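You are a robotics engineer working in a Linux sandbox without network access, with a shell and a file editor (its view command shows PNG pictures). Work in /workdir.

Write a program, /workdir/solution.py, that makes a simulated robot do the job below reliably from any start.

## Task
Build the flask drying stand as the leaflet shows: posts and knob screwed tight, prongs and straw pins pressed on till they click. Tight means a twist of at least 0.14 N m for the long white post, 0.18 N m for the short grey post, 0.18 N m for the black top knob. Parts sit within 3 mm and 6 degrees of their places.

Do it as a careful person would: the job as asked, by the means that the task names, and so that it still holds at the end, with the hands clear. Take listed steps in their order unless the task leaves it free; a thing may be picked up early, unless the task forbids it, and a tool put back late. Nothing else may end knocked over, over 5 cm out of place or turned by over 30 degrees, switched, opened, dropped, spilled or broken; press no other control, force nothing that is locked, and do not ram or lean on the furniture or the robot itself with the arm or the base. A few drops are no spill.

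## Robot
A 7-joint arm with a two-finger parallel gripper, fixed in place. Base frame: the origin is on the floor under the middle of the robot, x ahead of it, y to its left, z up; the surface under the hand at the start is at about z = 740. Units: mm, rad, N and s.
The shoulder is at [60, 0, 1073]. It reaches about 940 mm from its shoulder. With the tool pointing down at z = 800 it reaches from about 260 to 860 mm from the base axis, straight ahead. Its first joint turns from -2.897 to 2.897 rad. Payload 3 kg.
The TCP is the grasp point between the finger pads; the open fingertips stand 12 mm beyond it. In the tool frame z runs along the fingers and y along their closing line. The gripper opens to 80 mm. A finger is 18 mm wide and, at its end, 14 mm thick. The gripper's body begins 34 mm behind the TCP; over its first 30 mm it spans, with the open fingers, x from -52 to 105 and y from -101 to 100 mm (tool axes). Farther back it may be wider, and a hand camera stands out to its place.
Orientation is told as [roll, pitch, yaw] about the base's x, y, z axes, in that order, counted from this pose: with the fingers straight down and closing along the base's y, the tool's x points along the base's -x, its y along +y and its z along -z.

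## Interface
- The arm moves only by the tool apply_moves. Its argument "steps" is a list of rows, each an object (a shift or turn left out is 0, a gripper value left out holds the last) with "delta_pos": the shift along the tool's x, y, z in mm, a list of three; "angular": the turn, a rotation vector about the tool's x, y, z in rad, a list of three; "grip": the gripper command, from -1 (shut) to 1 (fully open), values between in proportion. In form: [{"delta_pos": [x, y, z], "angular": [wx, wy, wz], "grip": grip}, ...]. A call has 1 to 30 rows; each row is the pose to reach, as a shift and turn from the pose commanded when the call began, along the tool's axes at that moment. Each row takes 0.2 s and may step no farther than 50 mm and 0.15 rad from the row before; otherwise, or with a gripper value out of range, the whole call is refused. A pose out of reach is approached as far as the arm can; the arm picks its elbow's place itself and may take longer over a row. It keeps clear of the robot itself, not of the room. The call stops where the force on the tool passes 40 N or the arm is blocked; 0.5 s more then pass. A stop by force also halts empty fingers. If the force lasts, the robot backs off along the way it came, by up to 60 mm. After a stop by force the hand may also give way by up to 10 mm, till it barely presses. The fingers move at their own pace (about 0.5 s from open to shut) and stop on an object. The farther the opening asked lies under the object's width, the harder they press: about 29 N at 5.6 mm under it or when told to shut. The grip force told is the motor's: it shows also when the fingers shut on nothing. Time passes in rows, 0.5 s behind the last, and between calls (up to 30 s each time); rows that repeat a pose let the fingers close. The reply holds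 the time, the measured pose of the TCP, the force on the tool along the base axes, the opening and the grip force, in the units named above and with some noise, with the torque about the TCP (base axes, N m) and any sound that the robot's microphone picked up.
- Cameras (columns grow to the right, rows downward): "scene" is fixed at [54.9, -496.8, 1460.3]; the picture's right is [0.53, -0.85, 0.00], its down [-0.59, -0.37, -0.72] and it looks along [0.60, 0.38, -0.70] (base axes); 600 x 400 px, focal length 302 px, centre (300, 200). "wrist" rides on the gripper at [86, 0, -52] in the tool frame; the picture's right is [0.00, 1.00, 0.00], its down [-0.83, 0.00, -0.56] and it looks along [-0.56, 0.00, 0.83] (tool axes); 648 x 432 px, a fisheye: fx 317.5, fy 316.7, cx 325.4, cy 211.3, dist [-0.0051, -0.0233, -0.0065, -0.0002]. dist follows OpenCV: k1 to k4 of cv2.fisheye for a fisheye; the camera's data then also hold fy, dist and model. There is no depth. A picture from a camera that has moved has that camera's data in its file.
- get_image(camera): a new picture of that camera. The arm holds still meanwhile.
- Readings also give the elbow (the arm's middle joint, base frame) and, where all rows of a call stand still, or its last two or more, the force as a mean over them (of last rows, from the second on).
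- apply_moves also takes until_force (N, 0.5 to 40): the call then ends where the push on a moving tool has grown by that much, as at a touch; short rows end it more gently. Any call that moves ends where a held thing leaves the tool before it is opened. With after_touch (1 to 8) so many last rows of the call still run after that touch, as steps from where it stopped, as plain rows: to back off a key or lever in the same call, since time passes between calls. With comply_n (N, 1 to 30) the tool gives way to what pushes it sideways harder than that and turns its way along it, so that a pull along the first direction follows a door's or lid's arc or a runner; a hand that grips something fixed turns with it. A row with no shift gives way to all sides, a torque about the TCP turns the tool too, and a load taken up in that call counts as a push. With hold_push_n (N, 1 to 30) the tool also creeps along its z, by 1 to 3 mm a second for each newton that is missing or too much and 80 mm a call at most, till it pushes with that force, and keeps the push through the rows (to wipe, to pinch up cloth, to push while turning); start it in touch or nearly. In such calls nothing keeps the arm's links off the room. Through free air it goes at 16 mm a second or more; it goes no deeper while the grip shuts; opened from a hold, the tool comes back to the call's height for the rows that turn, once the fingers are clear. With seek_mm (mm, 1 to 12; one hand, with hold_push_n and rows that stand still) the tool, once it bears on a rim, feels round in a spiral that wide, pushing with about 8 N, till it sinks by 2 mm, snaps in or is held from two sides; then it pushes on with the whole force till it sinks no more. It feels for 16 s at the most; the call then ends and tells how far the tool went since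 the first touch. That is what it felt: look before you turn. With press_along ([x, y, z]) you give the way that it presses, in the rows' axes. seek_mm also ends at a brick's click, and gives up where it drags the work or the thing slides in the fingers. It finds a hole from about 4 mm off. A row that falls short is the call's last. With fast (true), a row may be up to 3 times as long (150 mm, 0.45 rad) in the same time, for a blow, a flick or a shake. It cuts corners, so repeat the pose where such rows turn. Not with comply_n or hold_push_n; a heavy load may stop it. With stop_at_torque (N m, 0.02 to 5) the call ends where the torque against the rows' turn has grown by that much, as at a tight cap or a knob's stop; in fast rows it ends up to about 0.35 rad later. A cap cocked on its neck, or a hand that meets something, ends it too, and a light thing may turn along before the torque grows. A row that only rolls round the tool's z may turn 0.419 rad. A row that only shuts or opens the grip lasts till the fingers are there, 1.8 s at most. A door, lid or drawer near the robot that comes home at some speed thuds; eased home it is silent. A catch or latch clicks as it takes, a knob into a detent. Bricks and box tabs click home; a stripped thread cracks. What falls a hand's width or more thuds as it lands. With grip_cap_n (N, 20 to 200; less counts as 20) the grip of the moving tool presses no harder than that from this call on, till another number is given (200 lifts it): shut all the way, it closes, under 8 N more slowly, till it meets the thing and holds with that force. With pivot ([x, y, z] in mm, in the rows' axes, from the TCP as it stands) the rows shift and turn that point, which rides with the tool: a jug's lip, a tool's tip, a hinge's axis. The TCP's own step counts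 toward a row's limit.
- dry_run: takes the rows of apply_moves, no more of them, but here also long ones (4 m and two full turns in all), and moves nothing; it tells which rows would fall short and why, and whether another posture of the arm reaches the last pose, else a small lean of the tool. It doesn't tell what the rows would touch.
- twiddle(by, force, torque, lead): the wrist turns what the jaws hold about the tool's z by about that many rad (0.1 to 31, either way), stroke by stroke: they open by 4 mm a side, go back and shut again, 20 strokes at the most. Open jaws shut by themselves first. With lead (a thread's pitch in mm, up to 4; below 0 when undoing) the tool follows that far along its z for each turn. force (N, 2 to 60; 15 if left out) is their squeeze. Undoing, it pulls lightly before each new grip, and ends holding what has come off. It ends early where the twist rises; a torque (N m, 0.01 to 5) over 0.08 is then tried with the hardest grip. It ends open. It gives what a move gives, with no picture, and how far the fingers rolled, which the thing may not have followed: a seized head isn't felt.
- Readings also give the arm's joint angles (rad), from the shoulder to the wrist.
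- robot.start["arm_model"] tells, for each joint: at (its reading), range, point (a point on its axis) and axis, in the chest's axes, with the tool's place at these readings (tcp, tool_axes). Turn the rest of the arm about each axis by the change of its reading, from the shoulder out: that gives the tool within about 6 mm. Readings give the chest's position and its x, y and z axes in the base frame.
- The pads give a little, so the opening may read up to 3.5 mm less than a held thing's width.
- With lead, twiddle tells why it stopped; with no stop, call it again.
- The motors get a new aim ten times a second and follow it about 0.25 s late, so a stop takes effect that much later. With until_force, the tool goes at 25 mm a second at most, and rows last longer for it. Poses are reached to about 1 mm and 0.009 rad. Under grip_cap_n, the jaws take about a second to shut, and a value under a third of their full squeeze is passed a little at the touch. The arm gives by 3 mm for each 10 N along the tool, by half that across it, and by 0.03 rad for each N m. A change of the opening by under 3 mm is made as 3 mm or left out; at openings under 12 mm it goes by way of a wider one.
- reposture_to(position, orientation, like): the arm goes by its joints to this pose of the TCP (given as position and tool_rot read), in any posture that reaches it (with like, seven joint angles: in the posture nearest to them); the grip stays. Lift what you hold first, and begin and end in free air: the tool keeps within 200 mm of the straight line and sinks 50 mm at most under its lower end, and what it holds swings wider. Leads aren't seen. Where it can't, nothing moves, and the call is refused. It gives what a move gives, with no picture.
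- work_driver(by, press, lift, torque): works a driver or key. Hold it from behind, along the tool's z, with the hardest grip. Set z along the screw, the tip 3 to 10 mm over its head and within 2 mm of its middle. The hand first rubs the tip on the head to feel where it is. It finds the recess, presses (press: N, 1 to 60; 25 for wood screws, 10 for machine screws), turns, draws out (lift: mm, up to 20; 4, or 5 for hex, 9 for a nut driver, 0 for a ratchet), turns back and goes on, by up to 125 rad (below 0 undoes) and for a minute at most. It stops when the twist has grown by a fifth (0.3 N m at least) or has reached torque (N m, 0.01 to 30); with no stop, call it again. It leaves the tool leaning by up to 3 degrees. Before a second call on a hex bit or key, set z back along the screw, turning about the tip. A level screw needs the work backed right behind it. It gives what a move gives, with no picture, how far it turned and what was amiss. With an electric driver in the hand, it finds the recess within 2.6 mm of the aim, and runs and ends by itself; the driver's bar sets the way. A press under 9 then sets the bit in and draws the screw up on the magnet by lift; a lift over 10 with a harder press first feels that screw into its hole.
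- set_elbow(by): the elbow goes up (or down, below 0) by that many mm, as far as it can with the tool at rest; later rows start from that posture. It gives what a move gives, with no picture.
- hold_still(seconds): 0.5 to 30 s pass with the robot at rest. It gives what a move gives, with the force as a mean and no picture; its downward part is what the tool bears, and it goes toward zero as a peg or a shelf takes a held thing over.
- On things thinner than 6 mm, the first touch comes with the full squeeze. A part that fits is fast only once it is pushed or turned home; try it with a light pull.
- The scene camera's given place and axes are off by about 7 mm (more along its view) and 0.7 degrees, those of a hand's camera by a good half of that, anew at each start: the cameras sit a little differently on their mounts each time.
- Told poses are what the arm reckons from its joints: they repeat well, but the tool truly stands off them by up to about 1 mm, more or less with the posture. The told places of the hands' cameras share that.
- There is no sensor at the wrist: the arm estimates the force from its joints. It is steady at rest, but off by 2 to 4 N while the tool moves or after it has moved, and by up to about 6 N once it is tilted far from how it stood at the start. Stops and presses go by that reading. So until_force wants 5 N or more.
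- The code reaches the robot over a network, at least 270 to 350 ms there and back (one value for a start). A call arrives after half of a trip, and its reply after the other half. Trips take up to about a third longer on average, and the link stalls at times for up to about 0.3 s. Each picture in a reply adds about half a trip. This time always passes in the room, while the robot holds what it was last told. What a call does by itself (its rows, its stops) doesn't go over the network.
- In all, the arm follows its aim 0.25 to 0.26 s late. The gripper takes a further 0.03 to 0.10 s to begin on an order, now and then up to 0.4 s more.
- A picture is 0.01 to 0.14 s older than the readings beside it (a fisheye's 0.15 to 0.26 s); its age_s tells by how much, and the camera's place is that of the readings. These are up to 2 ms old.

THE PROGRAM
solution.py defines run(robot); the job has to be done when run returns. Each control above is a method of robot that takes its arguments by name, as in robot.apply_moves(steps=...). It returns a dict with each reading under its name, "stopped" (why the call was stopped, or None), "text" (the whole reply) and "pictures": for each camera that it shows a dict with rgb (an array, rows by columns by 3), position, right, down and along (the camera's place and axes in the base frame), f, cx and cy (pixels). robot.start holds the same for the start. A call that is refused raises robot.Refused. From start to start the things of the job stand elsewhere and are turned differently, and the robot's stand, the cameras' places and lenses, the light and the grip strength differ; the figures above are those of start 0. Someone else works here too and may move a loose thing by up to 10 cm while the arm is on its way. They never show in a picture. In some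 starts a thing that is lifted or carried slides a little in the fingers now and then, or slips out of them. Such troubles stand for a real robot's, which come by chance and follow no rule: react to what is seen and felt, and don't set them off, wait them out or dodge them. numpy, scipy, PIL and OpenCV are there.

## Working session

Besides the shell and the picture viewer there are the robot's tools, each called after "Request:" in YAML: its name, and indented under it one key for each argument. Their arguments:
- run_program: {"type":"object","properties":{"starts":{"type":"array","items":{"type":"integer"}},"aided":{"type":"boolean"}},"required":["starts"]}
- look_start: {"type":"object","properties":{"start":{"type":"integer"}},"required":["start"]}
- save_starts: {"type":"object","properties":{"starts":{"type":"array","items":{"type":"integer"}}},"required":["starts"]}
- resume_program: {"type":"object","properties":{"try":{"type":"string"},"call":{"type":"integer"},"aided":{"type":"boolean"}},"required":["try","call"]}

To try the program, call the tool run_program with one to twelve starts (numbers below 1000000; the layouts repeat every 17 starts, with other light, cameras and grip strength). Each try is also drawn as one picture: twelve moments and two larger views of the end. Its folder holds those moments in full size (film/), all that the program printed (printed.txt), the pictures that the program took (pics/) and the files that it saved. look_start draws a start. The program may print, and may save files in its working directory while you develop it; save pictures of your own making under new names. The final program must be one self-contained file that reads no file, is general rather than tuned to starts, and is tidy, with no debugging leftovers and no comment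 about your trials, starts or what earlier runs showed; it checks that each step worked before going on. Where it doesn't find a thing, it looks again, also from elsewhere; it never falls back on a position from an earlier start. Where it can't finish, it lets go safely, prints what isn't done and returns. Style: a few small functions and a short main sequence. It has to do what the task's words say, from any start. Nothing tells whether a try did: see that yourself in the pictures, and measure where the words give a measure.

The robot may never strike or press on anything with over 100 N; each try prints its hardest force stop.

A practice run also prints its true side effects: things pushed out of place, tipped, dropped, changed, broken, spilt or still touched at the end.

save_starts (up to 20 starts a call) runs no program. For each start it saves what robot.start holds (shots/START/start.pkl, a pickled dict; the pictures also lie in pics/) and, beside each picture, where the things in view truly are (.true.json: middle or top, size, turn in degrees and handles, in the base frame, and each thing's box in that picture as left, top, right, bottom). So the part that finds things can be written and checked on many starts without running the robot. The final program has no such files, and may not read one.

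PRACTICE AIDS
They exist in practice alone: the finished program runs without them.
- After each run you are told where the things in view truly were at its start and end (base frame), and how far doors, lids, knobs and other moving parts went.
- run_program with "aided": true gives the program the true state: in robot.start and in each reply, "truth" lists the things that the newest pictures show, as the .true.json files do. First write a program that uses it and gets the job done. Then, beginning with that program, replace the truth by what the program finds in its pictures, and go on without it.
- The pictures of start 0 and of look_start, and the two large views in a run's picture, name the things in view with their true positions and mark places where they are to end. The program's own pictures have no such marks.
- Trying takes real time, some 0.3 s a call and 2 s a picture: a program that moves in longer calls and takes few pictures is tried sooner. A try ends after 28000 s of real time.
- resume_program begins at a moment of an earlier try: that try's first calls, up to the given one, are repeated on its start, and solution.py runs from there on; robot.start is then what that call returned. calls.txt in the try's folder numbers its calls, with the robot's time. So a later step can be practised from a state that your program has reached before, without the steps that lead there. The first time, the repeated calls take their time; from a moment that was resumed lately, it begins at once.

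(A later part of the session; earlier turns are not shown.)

```bash
cd /workdir; cat src/a_shapes.py src/b_vision.py
```

```text
"""Builds the flask drying stand from its loose parts, guided by the wrist camera and by feel.

Lengths are in mm, angles in rad. A tool pose is (x, y, z, yaw, pitch); a frame is a 4 x 4 matrix.
"""
from dataclasses import dataclass, field
from functools import cached_property, lru_cache
from itertools import product

import cv2
import numpy as np
from scipy import ndimage
from scipy.optimize import least_squares, linear_sum_assignment
from scipy.spatial import ConvexHull, cKDTree
from scipy.spatial.transform import Rotation

TABLE = 740.0
SHOULDER = np.array([60.0, 0.0, 1073.0])
FINGERS_DOWN = np.diag([-1.0, 1.0, -1.0, 1.0])


class Trouble(Exception):
    """Something did not go as planned."""


# ---------------------------------------------------------------- frames

def frames(rows):
    """One frame for each row of (x, y, z, yaw, pitch) or (x, y, z, yaw, pitch, roll)."""
    result = np.tile(np.eye(4), (len(rows), 1, 1))
    result[:, :3, :3] = Rotation.from_euler("ZYX"[:rows.shape[1] - 3], rows[:, 3:]).as_matrix()
    result[:, :3, 3] = rows[:, :3]
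    return result


def frame(x=0.0, y=0.0, z=0.0, yaw=0.0, pitch=0.0, roll=0.0):
    return frames(np.array([[x, y, z, yaw, pitch, roll]], float))[0]


def tool_frame(pose):
    return frame(*pose) @ FINGERS_DOWN


def apply(matrix, points):
    """Moves points by a frame, or by each of a stack of frames."""
    shift = matrix[:3, 3] if matrix.ndim == 2 else matrix[:, None, :3, 3]
    return np.asarray(points) @ matrix[..., :3, :3].swapaxes(-1, -2) + shift


def heading(matrix):
    return np.arctan2(matrix[1, 0], matrix[0, 0])


def wrap(angle, period=2 * np.pi):
    return (angle + period / 2) % period - period / 2


def grid(*axes):
    return np.stack(np.meshgrid(*axes, indexing="ij"), -1).reshape(-1, len(axes)).astype(float)


# ---------------------------------------------------------------- shapes, as convex pieces

def lathe(*profile):
    """A piece turned about z from (radius, height) pairs."""
    turn = np.linspace(0, 2 * np.pi, 32, endpoint=False)
    return np.vstack([np.c_[r * np.cos(turn), r * np.sin(turn), np.full(32, z)] for r, z in profile])


def slab(xs, ys, zs, rounding=0.0):
    corners = grid((xs[0] + rounding, xs[1] - rounding), (ys[0] + rounding, ys[1] - rounding), zs)
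    return (corners[:, None] + lathe((rounding, 0))[::2]).reshape(-1, 3) if rounding else corners


def wire(start, end, radius):
    ball = np.array([d for d in product((-1, 0, 1), repeat=3) if any(d)])
    ball = radius * ball / np.linalg.norm(ball, axis=1)[:, None]
    return np.vstack([ball + start, ball + end])


def thrice(piece):
    return [apply(frame(yaw=k * 2 * np.pi / 3), piece) for k in range(3)]


def skin(pieces, spacing):
    """Points all over the surface of the pieces."""
    found = []
    for piece in pieces:
        planes = ConvexHull(piece).equations
        points = grid(*[np.linspace(a, b, int((b - a) / spacing) + 2) for a, b in zip(piece.min(0), piece.max(0))])
        outside = points @ planes[:, :3].T + planes[:, 3]
        depth = outside.max(1)
        found.append((points - depth[:, None] * planes[outside.argmax(1), :3])[np.abs(depth) < spacing / 2])
    return np.vstack(found)


def fingers(opening):
    pad = slab((-9, 9), (0, 14), (-10, 12))
    knuckle = np.vstack([grid((-10, 10), (7, 16), (0,)), grid((-14, 14), (10, 44), (-28, -45))])
    return [(piece + [0, opening / 2, 0]) * [1, side, 1] for piece in (pad, knuckle) for side in (-1, 1)]


PALM = slab((-34, 34), (-103, 103), (-50, -33))
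HOUSING = [slab((-33, 33), (-102, 102), (-130, -33.5)), lathe((52, -130), (52, -250)),
           np.vstack([slab((-55, -25), (-51, 51), (-45,)), slab((-61, -25), (-51, 51), (-110, -62))]),
           np.vstack([slab((25, 100), (-21, 21), (-49,)), slab((25, 120), (-21, 21), (-125, -75))])]


@dataclass(eq=False)
class Kind:
    name: str
    colour: str
    body: list                                    # pieces whose outline shows well
    faint: list = field(default_factory=list)     # pieces that are hard to see, such as chrome
    marks: list = field(default_factory=list)     # flat dark patches
    period: float = 0.0                           # turn after which it looks the same; 0 if round
    grip: tuple = (0.0, 0.0, 0.0)                 # where the fingers take it
    width: float = 0.0                            # its thickness there
    upright: object = None                        # for a fallen part: the part as a Thing in this frame

    @cached_property
    def radius(self):
        return np.abs(self.body[0][:, 1]).max()

    @cached_property
    def skin(self):
        return skin(self.body + self.faint, 6)


def post(shoulder):
    return dict(body=[lathe((14, 0), (14, 13), (11, 17.5)), lathe((11, 14), (11, shoulder - 0.5))],
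                faint=[lathe((4, shoulder), (4, shoulder + 32))], grip=(0, 0, shoulder + 1), width=22)


STUDS = [(40, 0), (-58, 56), (-58, -56), (45, 112), (45, -112), (-45, 112), (-45, -112)]
BASE = Kind("base", "light", [slab((-84.8, 84.8), (-149.8, 149.8), (3.2, 37), 6.3)],
            [lathe((4, 38), (4, 51)) + [*stud, 0] for stud in STUDS] + [lathe((28, 38), (28, 50)) + [-50, 0, 0]],
            marks=[slab((-17.8, 16), (y - 1.05, y + 1.05), (37.9,)) for y in range(-54, 55, 9)], period=2 * np.pi)
PADS = Kind("open finger pads", "black", [slab((-7.5, 7.5), ys, (-7.2, 9.4)) for ys in ((-50.05, -39.7), (39.7, 50.05))])
LEAFLET = Kind("leaflet", "light", [np.vstack([slab((0, 1), (-211, 211), (0,)), slab((135, 136), (-211, 211), (267,))])],
               [np.vstack([slab((8, 200), (-208, 208), (0,)), slab((138, 139), (-208, 208), (262,))])], period=2 * np.pi)
TRAY = Kind("drip tray", "light",
            [np.vstack([slab((-55.7, 55), (-61, 61), (17.1,), 8.2), slab((-53.3, 53.3), (-59.4, 59.4), (2.3,), 8.2)]),
             slab((-80.1, -54), (-14.9, 14.9), (1.5, 19.3), 1)], period=2 * np.pi, grip=(-68, 0, 17), width=30)
LONG_POST = Kind("long white post", "light", **post(78))
GREY_POST = Kind("short grey post", "grey", **post(52))
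DISH = Kind("lid dish", "green", [lathe((44.3, 0.8), (48, 9.5)), lathe((13, 0), (13, 20))], marks=[lathe((4.4, 20))],
            grip=(0, 0, 17), width=26)
HANGER = Kind("seal hanger", "light", [lathe((13, 0), (13, 20))] + thrice(wire((-13, 0, 3), (-40.5, 0, 3), 1.8))
              + thrice(wire((-40.5, 0, 3), (-48.5, 0, 16.6), 1.8)), marks=[lathe((4.4, 20))], period=2 * np.pi / 3,
              grip=(0, 0, 20.5), width=26)
KNOB = Kind("top knob", "black", [lathe((15.4, 0), (16, 16.2), (12, 21))], grip=(0, 0, 15), width=32)
CUP = Kind("brush cup", "green", [lathe((23, 0), (23, 71.5))], grip=(0, 0, 60), width=46)
PIN = Kind("straw pin", "orange", [lathe((11, 0), (11.4, 15), (3, 20))], [lathe((2, 20), (2, 100))],
           grip=(0, 0, 85), width=4)
PRONG = Kind("flask prong", "light", [lathe((15.1, 0), (15.2, 12.3), (7, 18))],
             [lathe((6, 18), (6, 127)), lathe((4, 127), (4, 139))], grip=(0, 0, 118), width=12)
TIP = Kind("prong tip", "lime", [lathe((9.6, 0.7), (10.2, 5), (10.3, 16.6), (6.3, 22.7), (3.4, 24.2))],
           grip=(0, 0, 14), width=21)
PARTS = (TRAY, DISH, TIP, PIN, LONG_POST, HANGER, PRONG, KNOB, GREY_POST, CUP)    # the easiest to see first

# Each colour against the table, as log red/green, log blue/green and log brightness.
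COLOURS = {"light": (0.15, -0.11, 0.3), "grey": (0.11, -0.07, -0.48), "black": (0.12, -0.08, -1.3),
           "green": (-0.11, -0.32, -0.15), "lime": (-0.27, -1.05, 0), "orange": (0.8, -0.7, -0.3), "shadow": (0, 0, -0.15)}


@dataclass(eq=False)
class Thing:
    kind: Kind
    frame: np.ndarray

    @property
    def at(self):
        return self.frame[:3, 3]

    def pieces(self):
        return [apply(self.frame, piece) for piece in self.kind.body + self.kind.faint]

    def as_part(self):
        """The same thing, described as the part that it is even if it has fallen over."""
        upright = self.kind.upright
        return Thing(upright.kind, self.frame @ upright.frame) if upright else self


def fallen(kind, slope, grip):
    """The part lying on its side with its top toward -x, to be taken so far from its foot."""
    part = Thing(kind, frame(pitch=-np.pi / 2 - slope) @ frame(z=-np.vstack(kind.body)[:, 2].mean()))
    part.at[2] -= np.vstack(part.pieces())[:, 2].min()
    return Kind(kind.name, kind.colour, part.pieces(), period=2 * np.pi, grip=tuple(apply(part.frame, (0, 0, grip))),
                width=kind.width, upright=part)


FALLEN = {kind: fallen(kind, slope, grip) for kind, slope, grip in [
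    (LONG_POST, 0.047, 45), (GREY_POST, 0.078, 42), (KNOB, 0, 11), (CUP, 0, 48), (PIN, 0.11, 42), (PRONG, 0.08, 55), (TIP, 0, 12)]}


# ---------------------------------------------------------------- seeing

OPPONENTS = np.array([[1, 0, 0], [-1, -1, 1], [0, 1, 0]], np.float32)    # red - green, blue - green, green


class View:
    """One picture of the wrist camera, with the pixels that are free to look through."""

    def __init__(self, picture, tool, opening, mount):
        self.light = cv2.GaussianBlur(picture["rgb"].astype(np.float32), (0, 0), 0.7) + 12
        self.colour = np.log(self.light) @ OPPONENTS
        self.centre = np.array([picture["cx"], picture["cy"]])
        self.focal = np.array([picture["f"], picture["fy"]])
        self.dist = np.r_[np.asarray(picture["dist"])[::-1], 1]
        self.told = np.eye(4)
        self.told[:3, :3] = Rotation.from_matrix(np.c_[picture["right"], picture["down"], picture["along"]]).as_matrix()
        self.told[:3, 3] = picture["position"]
        self.tool = tool
        self.set_mount(mount)
        rows, columns = np.indices(self.light.shape[:2])
        self.free = (np.hypot(columns - self.centre[0], rows - self.centre[1]) < self.focal[0]).astype(np.uint8)
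        self.free[[0, 1, -2, -1]] = 0
        self.hide(apply(tool, piece) for piece in fingers(opening + 2) + fingers(opening) + [PALM])
        self.past_fingers = self.free

    def set_mount(self, mount):
        self.inverse = np.linalg.inv(self.told @ frame(*mount))

    def project(self, points):
        local = apply(self.inverse, points)
        radius = np.hypot(local[..., 0], local[..., 1]) + 1e-9
        angle = np.minimum(np.arctan2(radius, local[..., 2]), 1.3)
        scale = angle * np.polyval(self.dist, angle ** 2) / radius
        return self.centre + self.focal * local[..., :2] * scale[..., None]

    def sight(self, point):
        """A frame at the point, with x along the line of sight."""
        x, y, z = point - np.linalg.inv(self.inverse)[:3, 3]
        return frame(*point, np.arctan2(y, x), np.arctan2(-z, np.hypot(x, y)))

    def distance(self, thing):
        return np.linalg.norm(apply(self.inverse, thing.pieces()[0].mean(0)))

    def read(self, image, pixels):
        flat = pixels.reshape(-1, pixels.shape[-2], 2).astype(np.float32)
        return cv2.remap(image, flat, None, cv2.INTER_LINEAR).reshape(pixels.shape[:-1] + image.shape[2:])

    def flatten(self, points):
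        local = apply(self.inverse, points)
        return local[:, :2] / np.maximum(local[:, 2:], 1.0)

    def rim(self, piece, spacing):
        """Points all round the silhouette of a convex piece, so many pixels apart, and the way along it."""
        corners = piece[cv2.convexHull(self.flatten(piece).astype(np.float32), returnPoints=False).ravel()]
        corners = np.vstack([corners, corners[:1]])
        run = np.r_[0, np.cumsum(np.linalg.norm(np.diff(self.project(corners), axis=0), axis=1) + 1e-9)]
        stops = np.linspace(0, run[-1], max(8, int(run[-1] / spacing)) * 2 + 1)[1::2]
        side = np.searchsorted(run, stops) - 1
        along = corners[side + 1] - corners[side]
        return corners[side] + along * ((stops - run[side]) / np.diff(run)[side])[:, None], along

    def covers(self, piece, points):
        hull = cv2.convexHull(self.flatten(piece).astype(np.float32))[:, 0]
        edge = np.roll(hull, -1, 0) - hull
        offset = self.flatten(points)[:, None] - hull
        inward = (edge[:, 0] * offset[..., 1] - edge[:, 1] * offset[..., 0]) / (np.hypot(*edge.T) + 1e-12)
        return inward.min(1) > -0.003

    def hide(self, pieces):
        for piece in pieces:
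            polygon = np.round(self.project(self.rim(piece, 3)[0])).astype(np.int32)
            cv2.fillPoly(self.free, [polygon], 0)

    def look_past(self, things):
        """Leaves these things, and no others, out of the free pixels."""
        self.free = self.past_fingers.copy()
        self.hide(piece for thing in things for piece in thing.pieces())

    def outline(self, thing, spacing=3, marks=True):
        """The visible edge points of a thing, their outward normals in the picture, and which belong to marks."""
        pieces = thing.pieces()
        if not self.read(self.free, self.project(pieces[0])[None]).any():
            return np.zeros((0, 3)), np.zeros((0, 2)), np.zeros(0, bool)
        marks = [apply(thing.frame, mark) for mark in thing.kind.marks if marks]
        found = []
        for piece in pieces[:len(thing.kind.body)] + marks:
            points, along = self.rim(piece, spacing)
            is_mark = any(piece is mark for mark in marks)
            others = [] if is_mark else [other for other in pieces if other is not piece]
            keep = ~np.any([self.covers(other, points) for other in others] + [np.zeros(len(points))], 0)
            found.append(np.c_[points, along, np.full(len(points), is_mark)][keep])
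        points, along, is_mark = np.hsplit(np.vstack(found), [3, 6])
        pixels = self.project(points)
        normals = (self.project(points + 1e-3 * along) - pixels)[:, ::-1] * [1, -1]
        normals /= np.linalg.norm(normals, axis=1)[:, None] + 1e-12
        keep = self.read(self.free, np.stack([pixels + 2 * normals, pixels - 2 * normals])).all(0)
        return points[keep], normals[keep], is_mark[keep, 0] > 0

    def step(self, pixels, normals, outside, inside):
        """The change of colour from so many pixels outside an edge to so many inside it."""
        return self.read(self.colour, pixels - inside * normals) - self.read(self.colour, pixels + outside * normals)


def any_edge(step, kind):
    """How plainly a change of colour shows an edge."""
    return np.linalg.norm(step * [4, 4, 1], axis=-1)


def table_edge(step, kind):
    """The same against the table, which is bluer than everything on it and brighter than the dark parts."""
    return step @ np.float32([2.5, -2.5, -0.4 * (kind.colour in ("grey", "black"))])


def plainness(step, is_mark, cue, kind):
    return np.where(is_mark, -step[..., 2], cue(step, kind))


def scores(thing, views, motions, cue, slack):
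    """For each motion of the thing, the share of its outline that lies within slack (mm) of an edge."""
    found = []
    for view in views:
        gap = max(1.5, slack * view.focal[0] / np.linalg.norm(apply(view.inverse, thing.at)))
        points, normals, is_mark = view.outline(thing, max(3, gap), marks=slack < 1.5)
        if len(points):
            step = view.step(view.project(apply(motions, points)), normals, gap, gap)
            found.append(np.tanh(plainness(step, is_mark, cue, thing.kind) / 0.3))
    return np.hstack(found + [np.zeros((len(motions), 4))]).mean(1)


def quality(thing, views, cue=table_edge):
    return scores(thing, views, np.eye(4)[None], cue, 0)[0]


def search(thing, views, spans, pivot=None, cue=table_edge):
    """Moves the thing to its best match within spans (x, y, z, yaw, pitch, roll) about the pivot frame."""
    spans = np.array(spans, float)
    while spans[:3].max() > 2:
        about = frame(*thing.at) if pivot is None else pivot
        motions = about @ frames(grid(*[np.linspace(-s, s, 9) if s else [0] for s in spans])) @ np.linalg.inv(about)
        thing.frame = motions[np.argmax(scores(thing, views, motions, cue, spans[:3].max() / 6))] @ thing.frame
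        spans /= 3


def edges_near(view, thing, reach):
    """For each outline point, the best edge within so many pixels: (points, normals, pixels, weights)."""
    points, normals, is_mark = view.outline(thing, 2)
    if not len(points):
        return points, normals, normals, np.zeros(0)
    offsets = np.arange(-reach - 0.75, reach + 0.8, 0.25)
    pixels = view.project(points)
    across = view.read(view.light, pixels + offsets[:, None, None] * normals)
    power = plainness((across[:-6] - across[6:]) / (across.mean(0) + 1) @ OPPONENTS, is_mark, any_edge, thing.kind)
    offsets = offsets[3:-3]
    best = np.argmax(power * np.exp(-0.3 * (offsets[:, None] / reach) ** 2), 0)
    weights = np.clip(power[best, np.arange(len(best))] / 0.3, 0, 1) * (np.abs(offsets[best]) < reach)
    return points, normals, pixels + offsets[best, None] * normals, weights


def misses(view, edges, motion):
    points, normals, pixels, weights = edges
    return ((view.project(apply(motion, points)) - pixels) * normals).sum(1) * weights


def solve(residuals, scale):
    """Robust least squares, with a weak pull toward zero; scale is each unknown's likely size."""
    scale = np.array(scale, float)
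    return scale * least_squares(lambda q: np.r_[residuals(q * scale), 0.3 * q], 0 * scale, loss="soft_l1", f_scale=0.4).x


def refine(thing, views, spans, pivot=None):
    """Fits the outline to the nearest edges to a fraction of a pixel."""
    for reach in (3, 2):
        about = frame(*thing.at) if pivot is None else pivot
        edges = [edges_near(view, thing, reach) for view in views]

        def motion(shift):
            return about @ frame(*shift) @ np.linalg.inv(about)

        best = solve(lambda shift: np.hstack([misses(v, e, motion(shift)) for v, e in zip(views, edges)]), spans)
        thing.frame = motion(best) @ thing.frame


def on_table(kind, span):
    """Spans for a thing that can only slide and turn on the table."""
    size = np.abs(np.vstack(kind.body)[:, :2]).max()
    return span, span, 0, min(0.4, span / size) if kind.period else 0, 0, 0


def locate(thing, views, span):
    """Sharpens the place of a thing that is known to within span; tells whether it shows there."""
    search(thing, views, on_table(thing.kind, span), cue=any_edge)
    refine(thing, views, on_table(thing.kind, 3))
    return quality(thing, views, any_edge) > 0.6


def calibrate(base, views):
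    """Finds how the camera truly sits on its mount from views of the base and the pads, and corrects the base."""
    sightings = [(view, kind) for view in views for kind in (BASE, PADS)]
    for rough in (True, False):
        found = []
        for view, kind in sightings:
            view.free = view.past_fingers if kind is BASE else np.ones_like(view.free)
            thing = Thing(kind, base.frame if kind is BASE else view.tool)
            if rough:
                search(thing, [view], (12, 12, 12, 0, 0, 0) if kind is BASE else (7, 7, 7, 0, 0, 0), cue=any_edge)
                refine(thing, [view], (3, 3, 3, 0.02, 0.02, 0.02))
            found.append((edges_near(view, thing, 2), np.linalg.inv(thing.frame)))

        def residuals(unknown):
            for view in views:
                view.set_mount(unknown[:6])
            moved = base.frame @ frame(*unknown[6:])
            return np.hstack([misses(view, edges, (moved if kind is BASE else view.tool) @ back)
                              for (view, kind), (edges, back) in zip(sightings, found)])

        best = solve(residuals, (4, 4, 4, 0.01, 0.01, 0.01, 4, 4, 2, 0.02))
        residuals(best)
        base.frame = base.frame @ frame(*best[6:])
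    return best[:6]


class TableMap:
    """How much the views show each place of a plane just above the table to differ from it."""

    xs, ys = np.arange(240, 1040, 3.0), np.arange(-740, 740, 3.0)

    def __init__(self, views, height):
        points = grid(self.xs, self.ys, [TABLE + height]).reshape(len(self.xs), -1, 3)
        self.layers = [(view, view.project(points)) for view in views]
        contrast = self.contrast(BASE)
        areas = ndimage.label(ndimage.binary_opening((contrast < 0.37) & (contrast != 0), iterations=4))[0]
        bare = np.argwhere(areas == 1 + np.bincount(areas.ravel())[1:].argmax())[:, ::-1].astype(np.int32)
        self.inland = 3 * ndimage.distance_transform_edt(cv2.fillConvexPoly(0 * contrast, cv2.convexHull(bare), 1))

    def contrast(self, kind):
        total = seen = 0
        for view, pixels in self.layers:
            free = view.read(view.free, pixels) > 0
            layer = view.read(table_edge(view.colour, kind), pixels)
            total = total + free * (layer - np.percentile(layer[free], 30))
            seen = seen + free
        return (total / np.maximum(seen, 1)).astype(np.float32)

    def spots(self, kind):
        """Places where a patch of about this kind's size stands out from its surroundings, the plainest first."""
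        contrast, radius = self.contrast(kind), kind.radius
        inner, smooth = (cv2.GaussianBlur(contrast, (0, 0), radius * k / 3) for k in (0.45, 0.2))
        ring = lathe(((1.3 * radius + 9) / 3, 0))[::3, :2].round()
        lift = inner - np.percentile([ndimage.shift(smooth, way, order=0, mode="nearest") for way in ring], 70, 0)
        i, j = np.nonzero((lift == ndimage.maximum_filter(lift, int(radius / 2) | 1)) & (lift > 0.06) & (self.inland > 20))
        return [(self.xs[i[k]], self.ys[j[k]]) for k in np.argsort(-lift[i, j])]


def has_its_colour(thing, views):
    """Whether enough of the thing is in view, and no other colour suits it clearly better than its own."""
    outlines = [(view, *view.outline(thing.as_part(), marks=False)) for view in views]
    steps = [view.step(view.project(points), normals, 7, 2.5) for view, points, normals, _ in outlines if len(points)]
    if sum(map(len, steps)) <= 25:
        return False
    step = np.median(np.vstack(steps), 0)
    off = {name: np.linalg.norm((step - colour) * [1, 1, 0.22]) for name, colour in COLOURS.items()}
    return off[thing.kind.colour] < min(off.values()) + 0.06


def shows(thing, views):
    """Whether the views show this very thing here."""
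    return quality(thing, views, any_edge) > 0.7 and has_its_colour(thing, views) and merit(thing, views) > 0.3


def shows_mouth(cup, view):
    """Whether the end that is taken for the cup's top is the dark, open one."""
    end, side = view.read(view.colour, view.project(apply(cup.frame, [[(0, 0, 71), (20, 0, 40)]])))[0, :, 2]
    return end < side - 0.7


def match(thing, views):
    """How exactly the outline lies on edges, whatever is behind it."""
    found = [(view, edges_near(view, thing, 2.5)) for view in views]
    errors = np.hstack([np.abs(misses(view, edges, np.eye(4))) + np.maximum(2 - 4 * edges[3], 0) for view, edges in found])
    return quality(thing, views, any_edge) - np.minimum(np.r_[errors, 2], 2).mean()


def merit(thing, views):
    """The same against the table, for choosing among guesses that are much alike."""
    return match(thing, views) + quality(thing, views)


def best_guess(guesses, views, span):
    for guess in guesses:
        search(guess, views, on_table(guess.kind, span))
    best = sorted(guesses, key=lambda guess: quality(guess, views) + quality(guess, views, any_edge))[-3:]
    for guess in best:
        refine(guess, views, on_table(guess.kind, 3))
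    return max(best, key=lambda guess: merit(guess, views))


def guess_at(spot, kind, views):
    """The best fit of a kind near a spot on the table, whichever way it is turned."""
    span = max(0.8 * kind.radius, 22 if kind.upright else 16)
    yaws = np.arange(0, kind.period, 1.4 * on_table(kind, span)[3]) if kind.period else [0]
    return best_guess([Thing(kind, frame(*spot, TABLE, yaw)) for yaw in yaws], views, span)


def find_parts(table, views, known, wanted, may_lie):
    """Looks all over the table for the wanted kinds, each as often as it is listed."""
    found = []
    for kind in filter(wanted.count, PARTS):
        for view in views:
            view.look_past(known + found)
        poses = [kind, FALLEN[kind]] if may_lie and kind in FALLEN else [kind]
        guesses = [guess_at(spot, pose, views) for spot in table.spots(kind)[:6 if kind.radius > 40 else 14] for pose in poses]
        taken = []
        for guess in sorted(guesses, key=lambda guess: -merit(guess, views)):
            if shows(guess, views) and all(np.linalg.norm(guess.at - other.at) > 20 for other in found + taken):
                taken.append(guess)
        found += taken[:wanted.count(kind)]
    return found
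```

```bash
cd /workdir; cat src/c_reach.py src/d_arm.py
```

```text
# ---------------------------------------------------------------- reach and room

REACH = 716.0          # from the shoulder to the wrist
TIGHT, ROOMY = 6.0, 16.0
UPWARD = np.array([[0, 0, z, 0, 0] for z in (0, 15, 30, 60, 90, 120)], float)


def unit(vectors):
    return vectors / np.linalg.norm(vectors, axis=-1, keepdims=True)


def azimuth(points):
    return np.arctan2(points[..., 1] - SHOULDER[1], points[..., 0] - SHOULDER[0])


def limbs(poses):
    """Where the elbow and the wrist are, the wrist's hinge axis and its bend, for each pose."""
    along = (frames(poses) @ FINGERS_DOWN)[:, :3, 2]
    flange = poses[:, :3] - 207 * along - SHOULDER
    hinge = unit(np.cross(along, flange))
    wrist = flange - 88 * np.cross(hinge, along)
    span = np.minimum(np.linalg.norm(wrist, axis=1), 719)[:, None]
    ahead = unit(wrist)
    up = unit([0, 0, 1] - ahead * ahead[:, 2:])
    part = (span ** 2 + 326.6 ** 2 - 392.8 ** 2) / (2 * span)
    elbow = part * ahead + np.sqrt(np.maximum(326.6 ** 2 - part ** 2, 0)) * up
    forearm = unit(unit(wrist - elbow) - 0.21 * up)
    bend = np.arctan2((np.cross(along, forearm) * hinge).sum(1), (along * forearm).sum(1))
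    return elbow + SHOULDER, wrist + SHOULDER, hinge, bend


def attainable(poses, spare):
    """Which poses the arm can take well, with some reach to spare."""
    _, wrist, hinge, bend = limbs(poses)
    span, roll = np.linalg.norm(wrist - SHOULDER, axis=1), azimuth(wrist) - poses[:, 3]
    inward, sideways = np.sin(poses[:, 4]) * [np.cos(roll), np.sin(roll)]
    unflipped = np.cross(hinge, unit(wrist - SHOULDER))[:, 2] > 0.5
    return ((span > 260) & (span < REACH - spare) & (roll > -3.35) & (roll < 1.7) & (inward > -0.83) & (np.abs(sideways) < 0.5)
            & unflipped & (bend < 2) & (bend > np.where(np.abs(sideways) < 0.15, -0.35, 0.25)))


def within_reach(poses):
    """The poses, each drawn toward the robot as far as is needed."""
    poses = np.array(poses, float)
    for _ in range(3):
        wrist = limbs(poses)[1] - SHOULDER
        poses[:, :2] -= np.maximum(np.linalg.norm(wrist, axis=1) - REACH, 0)[:, None] * unit(wrist[:, :2])
    return poses


def between(start, end, stride):
    """Poses on the straight way to the end, at most stride apart; a stride of 42 also turns 0.13 rad."""
    count = max(np.linalg.norm(end[:3] - start[:3]), 323 * np.linalg.norm(end[3:] - start[3:])) / stride
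    return np.linspace(start, end, int(count) + 2)[1:]


@lru_cache
def hand_skin(opening):
    return np.vstack([skin(HOUSING, 9), skin(fingers(opening), 5)])


class Room:
    """Tells how much air there is between the arm and some things on the table."""

    def __init__(self, things):
        points = np.vstack([apply(thing.frame, thing.kind.skin) for thing in things])
        self.tree, self.top = cKDTree(points, balanced_tree=False), points[:, 2].max()

    def distances(self, points, limit):
        found = np.full(points.shape[:-1], float(limit))
        near = points[..., 2] < self.top + limit
        found[near] = np.minimum(self.tree.query(points[near], distance_upper_bound=limit)[0], limit)
        return found

    def gaps(self, poses, load):
        """The least gap at each pose, for the forearm and for the points of load in the tool's frame."""
        elbow, wrist, hinge, _ = limbs(poses)
        balls = np.stack([wrist + share * (elbow - wrist) + side * hinge
                          for share, side in product((0, 0.15, 0.3, 0.45, 0.7, 1), (-45, 0, 45))], 1)
        points = apply(frames(poses) @ FINGERS_DOWN, load)
        gaps = np.minimum(self.distances(points, 25).min(1), self.distances(balls, 90).min(1) - 65)
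        return np.where(points[..., 2].min(1) > TABLE + 1, gaps, 0)

    def gaps_along(self, poses, way, load):
        swept = within_reach((poses[:, None] + way).reshape(-1, 5))
        return self.gaps(swept, load).reshape(len(poses), -1).min(1)

    def ranked(self, poses, way, opening, spare=1):
        """The poses that the arm can take and leave along the way, as (gap, pose) with the best first."""
        poses = poses[attainable(poses, spare) & attainable(poses + way[1], spare)] if len(poses) else poses
        if not len(poses):
            return []
        gaps = self.gaps_along(poses, way, hand_skin(opening))
        order = np.argsort(1.5 * np.abs(poses[:, 3] - azimuth(poses)) - gaps)
        return [(gaps[k], poses[k]) for k in order if gaps[k] >= TIGHT]

    def route(self, start, end, load):
        """Up, across and down, as low as it can be done with air to spare."""
        for height in np.arange(max(start[2], end[2], TABLE + 60), 1250, 25):
            first, last = (np.r_[pose[:2], height, pose[3:]] for pose in (start, end))
            across = within_reach(np.vstack([first, between(first, last, 20)]))
            lowest = apply(frames(across) @ FINGERS_DOWN, load)[..., 2].min()
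            if lowest > TABLE + 20 and self.gaps(across, load).min() >= ROOMY:
                return first, last
        raise Trouble("no free way for the arm")


# ---------------------------------------------------------------- choosing how to take and place a part

STYLES = [(sign * pitch, 0) for pitch in (0, 0.08, 0.16, 0.3, 0.45, 0.6, 0.78, 0.95) for sign in (1, -1)][1:] + [(0.78, 6), (0.95, 7)]
YAWS = np.radians(np.arange(-100, 200, 10))


def opening_for(kind):
    return kind.width + 18


def grips(thing, style, yaws):
    """Tool poses that take the thing in a style: a pitch, and how far short of it the tool stays."""
    pitch, short = style
    point = apply(thing.frame, thing.kind.grip)
    depth = max(12 * np.cos(pitch) + 9 * abs(np.sin(pitch)), 12)
    if point[2] < TABLE + 25:
        point[2] = max(point[2] - 12, TABLE + 2) + depth
    return np.array([[*point + short * np.array([np.cos(yaw), np.sin(yaw), 0]), yaw, pitch] for yaw in yaws])


def holding(hold, point, yaws):
    """Tool poses that stand a held thing upright on a point; hold is its frame in the tool's."""
    poses = grid([0], [0], [0], yaws, [np.arctan2(hold[0, 2], -hold[2, 2])])
    housing, pads = (apply(tool_frame(poses[0]), np.vstack(pieces))[:, 2].min() for pieces in (HOUSING, fingers(0)))
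    lowest = TABLE + max(5 - housing, 2 - pads)
    poses[:, :3] = point - apply(frames(poses) @ FINGERS_DOWN, hold[None, :3, 3])[:, 0]
    poses[:, 2] = np.maximum(poses[:, 2], lowest)
    return poses


def yaws_for(hold, goal, period):
    """The tool's yaws that give a held thing the goal's heading."""
    if not period:
        return azimuth(goal[:3, 3]) + YAWS
    level = tool_frame(holding(hold, np.zeros(3), [0])[0]) @ hold
    return wrap(heading(goal) - heading(level), period) + period * np.arange(-2, 3)


@dataclass
class Move:
    thing: Thing
    style: tuple
    pick: np.ndarray
    place: np.ndarray
    way: np.ndarray
    gap: float

    def passes(self, place):
        """Whether the hand or the forearm comes over this place on the table."""
        _, wrist, _, _ = limbs(np.array([self.pick, self.place]))
        return np.linalg.norm(np.vstack([wrist[:, :2], self.pick[:2], self.place[:2]]) - place[:2, 3], axis=1).min() < 160

    def hindered_by(self, other):
        room, hand = Room([other]), hand_skin(opening_for(self.thing.kind))
        return min(room.gaps_along(self.pick[None], UPWARD, hand), room.gaps_along(self.place[None], self.way, hand)) < 12


def placings(held, goals, room, period=0, way=UPWARD):
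    """The best (gap, pose) for standing a held thing on the first of the goals that has room, in a list; or an empty list."""
    poses = (holding(held.frame, goal[:3, 3], yaws_for(held.frame, goal, period)) for goal in goals)
    found = (room.ranked(choices, way, opening_for(held.kind), spare=9) for choices in poses)
    return next(filter(None, found), [])[:1]


def plan_stand_up(thing, room, goals, goal_room):
    """Takes a fallen part with the hand leaning toward its top, to stand it up with the hand leaning the other way."""
    style, part = (-0.5, 0), thing.as_part()
    picks = grips(thing, style, heading(thing.frame) + 2 * np.pi * np.arange(-1, 2))
    for pick_gap, pick in room.ranked(picks, UPWARD, opening_for(part.kind)):
        for gap, place in placings(Thing(part.kind, np.linalg.inv(tool_frame(pick)) @ part.frame), goals, goal_room):
            return Move(thing, style, pick, place, UPWARD, min(pick_gap, gap))


def plan_rake(thing, room):
    """A stroke over the table that starts just beyond a fallen part and ends nearer to the robot; or None."""
    points = apply(thing.frame, thing.kind.skin)
    middle = (points.min(0) + points.max(0)) / 2
    for length, outward in product((140, 100, 70), azimuth(middle) + np.array([0, -0.3, 0.18, -0.6])):
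        out = np.array([np.cos(outward), np.sin(outward), 0, 0, 0])
        ahead, aside, _ = apply(np.linalg.inv(frame(*middle, outward)), points).T
        start = np.r_[middle[:2], TABLE + 18, 0, 0] + (ahead[np.abs(aside) < 22].max() + 22) * out
        starts = start + grid([0], [0], [0], [outward + np.pi], (0.3, 0.45, 0.6, 0.78))
        stroke = np.outer(np.linspace(0, -length, 5), out)
        if room.distances(points + 0.8 * stroke[:, None, :3], 25).min() > TIGHT:
            for gap, pose in room.ranked(starts, np.vstack([UPWARD, stroke]), 0):
                return Move(thing, (pose[4], 0), pose, pose + stroke[-1], np.vstack([UPWARD, -stroke]), gap)


def plan_move(thing, room, goals, goal_room, period, way, styles):
    """The straightest grip, and the first of the goals, that leave the arm enough room; or None."""
    kind, moves = thing.kind, []
    yaws = heading(thing.frame) + np.pi * np.arange(-2, 3) if kind is TRAY or kind.upright else azimuth(thing.at) + YAWS
    for style in styles:
        for pick_gap, pick in room.ranked(grips(thing, style, yaws), UPWARD, opening_for(kind))[:None if period else 1]:
            held = Thing(kind, np.linalg.inv(tool_frame(pick)) @ thing.frame)
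            for gap, place in placings(held, goals, goal_room, period, way):
                moves.append(Move(thing, style, pick, place, way, min(pick_gap, gap)))
        if any(move.gap >= 9 for move in moves):
            break
    return max(moves, key=lambda move: move.gap - 5 * abs(move.style[0]) - 0.7 * abs(move.place[3]), default=None)


# ---------------------------------------------------------------- the arm

GIVE = 0.45            # how far the arm's aim sinks for each newton that it pushes
HOME, HOME_POSTURE = np.array([520, 0, 1080, 0, 0.3]), [0, -0.1, 0, 2.1, 0, 1.4, 0]


class Arm:
    """The robot, moved by tool poses, with its latest readings and what it holds."""

    def __init__(self, robot):
        self.robot = robot
        self.opening = 80.0
        self.mount = np.zeros(6)
        self.offset = np.zeros(3)       # what the told positions have too much
        self.held = None        # a Thing, with its frame in the tool's
        self.clicked = False
        self.note(robot.start, np.eye(4))

    def note(self, reply, aim):
        """Takes in the readings. Rows count from the aim, unless the tool has clearly ended elsewhere."""
        self.reply = reply
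        position, (roll, pitch, yaw) = reply["position"] - self.offset, reply["tool_rot"]
        self.tool = frame(*position, yaw, pitch, roll) @ FINGERS_DOWN
        off = np.abs(self.tool - aim) > [0.012, 0.012, 0.012, 0.9]
        off[:3, :3] = off[:3, :3].any()
        self.aim, self.on_aim = np.where(off, self.tool, aim), not off.any()
        near = azimuth(self.tool[:3, 3]) - reply["joint angles"][6]
        self.pose = np.r_[position, near + wrap(yaw - near), pitch]
        self.clicked |= "heard: snap" in reply["text"]

    def rows(self, rows, **limits):
        """Runs rows of (shift, turn) in the tool's axes; tells why they stopped, if they did."""
        grip = self.opening / 40 - 1
        steps = [{"delta_pos": list(map(float, row[:3])), "angular": list(map(float, row[3:])), "grip": grip} for row in rows]
        last = frame(*rows[-1][:3])
        last[:3, :3] = Rotation.from_rotvec(rows[-1][3:]).as_matrix()
        self.note(self.robot.apply_moves(steps=steps, **limits), self.aim @ last)
        if self.held and self.reply["grip_width"] < 1.2:
            kind, self.held = self.held.kind, None
            raise Trouble(f"the {kind.name} slipped out of the fingers")
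        return self.reply["stopped"]

    def misses(self, poses):
        """How far the tool is from each pose; under 1 is as good as there."""
        return np.abs((self.pose - poses) / [8, 8, 8, 0.08, 0.08]).max(-1)

    def follow(self, poses, **limits):
        """Goes through the poses as far as it can; tells why it was stopped, if it was."""
        for stretch in np.split(poses, range(22, len(poses), 22)):
            moves = np.linalg.inv(self.aim) @ frames(stretch) @ FINGERS_DOWN
            first, *rest = np.c_[moves[:, :3, 3], Rotation.from_matrix(moves[:, :3, :3]).as_rotvec()]
            count = int(max(np.linalg.norm(first[:3]) / 48, np.linalg.norm(first[3:]) / 0.145)) + 1
            stopped = self.rows([*np.linspace(0, first, count + 1)[1:], *rest], **limits)
            if stopped or self.misses(stretch[-1]) > 1:
                return stopped

    def move(self, *corners, stride=42):
        """Goes through free air from corner to corner; backs off if the arm cannot get there."""
        ends = np.vstack([self.pose, *corners])
        legs = [np.vstack([between(a, b, stride), b]) for a, b in zip(ends, ends[1:])]
        poses = ahead = within_reach(np.vstack(legs))
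        for _ in range(2):
            if self.follow(ahead):
                raise Trouble("the arm met something on its way")
            if self.misses(poses[-1]) < 1:
                return
            nearest = self.misses(poses).argmin()
            ahead = np.vstack([between(self.pose, poses[nearest], stride), poses[nearest + 1:]])
        self.follow(between(self.pose, poses[nearest::-1][:4][-1], stride))
        raise Trouble("the arm does not reach that far")

    def settle(self, pose):
        """Goes exactly to a pose close by."""
        for _ in range(3):
            self.move(pose, stride=12)
            if self.on_aim:
                break

    def twist(self):
        """How far the upper arm has turned out of its plain posture."""
        return abs(self.reply["joint angles"][2])

    def go_home(self):
        """Goes high over the table, and there back into the plain posture."""
        self.move(np.r_[self.pose[:2], max(self.pose[2], 1060), self.pose[3:]], HOME)
        if self.twist() > 0.6:
            here = dict(position=self.reply["position"], orientation=self.reply["tool_rot"])
            self.note(self.robot.reposture_to(**here, like=HOME_POSTURE), self.aim)

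    def travel(self, pose, room):
        if self.twist() > 1.5 and not self.held:
            self.go_home()
        load = hand_skin(max(self.opening, self.reply["grip_width"]) // 4 * 4 + 4)
        if self.held:
            load = np.vstack([load, apply(self.held.frame, self.held.kind.skin)])
        self.move(*room.route(self.pose, pose, load), pose)
        if self.twist() > 0.6 and not self.held:
            self.note(self.robot.set_elbow(by=100), self.aim)

    def advance(self, pose, force=10, stride=1.6):
        """Goes gently toward the pose, till it is there or a touch stops it twice at one place."""
        for _ in range(8):
            before = self.pose
            if not self.follow(between(before, pose, stride), until_force=force) or np.abs(self.pose - before).max() < 1.5:
                break

    def jaws(self, opening):
        self.opening = opening
        self.rows(np.zeros((1, 6)))

    def grips(self, kind):
        return abs(self.reply["grip_width"] - (kind.width - 1.1)) < 2

    def release(self):
        kind, self.held = self.held.kind, None
        self.jaws(opening_for(kind))

    def press(self, force):
        """Pushes straight down and eases off again; tells how low the tool came."""
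        up = self.tool[2, :3]
        stopped = self.rows(np.zeros((4, 6)), hold_push_n=force, press_along=list(map(float, -up)))
        lowest = self.pose[2]
        if not stopped:
            self.rows([np.r_[GIVE * force * up, 0, 0, 0]])
        return lowest

    def roll(self, by, lead=0.0, **limits):
        """Turns about the tool's own axis, following a thread of this lead."""
        turns = np.linspace(0, by, int(abs(by) / 0.4) + 2)[1:]
        return self.rows(np.outer(turns, [0, 0, lead / (2 * np.pi), 0, 0, 1]), **limits)

    def look(self):
        picture = self.robot.get_image(camera="wrist")["pictures"]["wrist"]
        return View(dict(picture, position=picture["position"] - self.offset), self.tool, self.reply["grip_width"], self.mount)
```

```bash
cd /workdir; cat src/e_bench.py
```

```text
# ---------------------------------------------------------------- what is on the table

OVERVIEW = np.array([(500, 330, 1080, 0, 0.3), (520, 0, 1080, 0, 0.3), (500, -330, 1080, 0, 0.3),
                     (660, -330, 1080, 0, 0), (680, 0, 1080, 0, 0), (660, 330, 1080, 0, 0)])
ELSEWHERE = [(0, 0, 0, 0, 0), (50, 130, -20, 0.6, 0), (50, -130, -20, -0.6, 0)]
OVER_BASE = np.array([(-70, 0, 230, 0, -0.2), (0, 0, 230, 1.4, 0.15), (0, 0, 230, -1.4, 0.15), (0, 0, 185, 0, 0.3)])


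class Bench:
    """The base, the leaflet, the loose parts and the steps that are done."""

    def __init__(self):
        self.base = self.leaflet = self.table = None
        self.loose, self.done = [], []

    def fitted(self, steps):
        return [Thing(step.kind, self.base.frame @ step.seat) for step in steps]

    def fixed(self):
        return [self.base, self.leaflet] + self.fitted(self.done)

    def without(self, thing=None):
        return [other for other in self.fixed() + self.loose if other is not thing]

    def lying(self):
        return [thing for thing in self.loose if thing.kind.upright]

    def in_lane(self, points):
        """Which points lie where the tray slides in."""
        u, v, _ = apply(np.linalg.inv(self.base.frame), points).T
        return (u > -240) & (u < -85) & (np.abs(v) < 72)

    def free_places(self, thing, kind=None):
        """Frames on the table where the thing could wait, as it is or as another kind, the handiest first."""
        i, j = np.nonzero(self.table.inland[::8, ::8] > 140)
        points = np.c_[self.table.xs[8 * i], self.table.ys[8 * j], np.full(len(i), TABLE)]
        others = np.vstack([apply(other.frame, other.kind.skin) for other in self.without(thing)])
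        air = cKDTree(others[:, :2]).query(points[:, :2])[0] - np.linalg.norm((kind or thing.kind).skin[:, :2], axis=1).max()
        u, v, _ = apply(np.linalg.inv(self.base.frame), points).T
        radius, way = np.linalg.norm((points - SHOULDER)[:, :2], axis=1), np.linalg.norm(points - thing.at, axis=1)
        cost = 0.3 * way + 2 * np.maximum(75 - air, 0) + 4 * np.maximum(radius - 730, 0) + 2 * np.maximum(380 - radius, 0)
        usable = (air > 25) & (way > 40) & (points[:, 0] > 330) & (np.abs(v) > np.where(u < -200, 150, 240))
        return [frame(*points[k], azimuth(points[k]) + 2.2) for k in np.argsort(cost) if usable[k]]

    def follow_base(self, views):
        for view in views:
            view.look_past(self.fitted(self.done))
        locate(self.base, views, 20)

    def confirm(self, view, target=None):
        """Checks that the loose parts near the camera are where they were, and sharpens the target's place."""
        for thing in sorted(self.loose, key=lambda thing: thing is not target):
            if np.linalg.norm(apply(view.inverse, thing.at)) > 420 and thing is not target:
                continue
            view.look_past(self.without(thing))
            hidden = len(view.outline(thing)[0]) < (10 if thing is target else 30)
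            if not hidden and not locate(thing if thing is target else Thing(thing.kind, thing.frame), [view], 7):
                raise Trouble(f"the {thing.kind.name} is not where it was")


def look_from(arm, poses):
    views = []
    for pose in poses:
        arm.move(pose)
        views.append(arm.look())
    return views


def find_base(arm, bench):
    """Finds the base and the leaflet, how the camera sits and how high the table is."""
    arm.jaws(80)
    views = []
    for shift in ELSEWHERE:
        views += look_from(arm, OVERVIEW + shift)
        guesses = [Thing(BASE, frame(*spot, TABLE)) for spot in TableMap(views, 38).spots(BASE)[:3]]
        bench.base = guesses and best_guess(guesses, views, 60)
        if guesses and quality(bench.base, views) > 0.3:
            break
    else:
        raise Trouble("the base is nowhere to be seen")
    arm.mount = calibrate(bench.base, views + look_from(arm, OVER_BASE + [*bench.base.at, 0, 0]))
    for view in views:
        view.look_past([bench.base])
    bench.leaflet = best_guess([Thing(LEAFLET, bench.base.frame @ frame(145, v)) for v in (-60, 0, 60)], views, 50)
    arm.offset[2] = bench.base.at[2] - TABLE
    arm.note(arm.reply, frame(*-arm.offset) @ arm.aim)
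    bench.base.at[2] = bench.leaflet.at[2] = TABLE


def take_stock(arm, bench):
    """Finds every part that is not yet fitted, from more places as long as one is missing."""
    wanted = [step.kind for step in STEPS if step not in bench.done]
    views = []
    arm.go_home()
    arm.jaws(80)
    for shift in ELSEWHERE:
        views += look_from(arm, OVERVIEW + shift)
        bench.follow_base(views)
        for view in views:
            view.look_past(bench.fixed())
        may_lie, bench.table = bool(bench.table), TableMap(views, 10)
        bench.loose = find_parts(bench.table, views, bench.fixed(), wanted, may_lie)
        if len(bench.loose) == len(wanted):
            break


def on_its_seat(part, parts, views):
    """Whether a fitted part shows in its place among the others; the tray is hidden in the base."""
    for view in views:
        view.look_past([other for other in parts if view.distance(other) < view.distance(part)])
    if part.kind is HANGER:
        search(part, views, (2.5, 2.5, 0, 0.3, 0, 0), cue=any_edge)
    refine(part, views, on_table(part.kind, 1.5))
    return part.kind is TRAY or match(part, views) > -0.4


def inspect(arm, bench):
    """Looks the stand over from above, and counts only those steps as done whose parts are still on their seats."""
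    arm.go_home()
    arm.jaws(80)
    views = look_from(arm, OVERVIEW)
    bench.follow_base(views)
    parts = bench.fitted(bench.done)
    bench.done = [step for step, part in zip(bench.done, parts) if on_its_seat(part, parts, views)]
```

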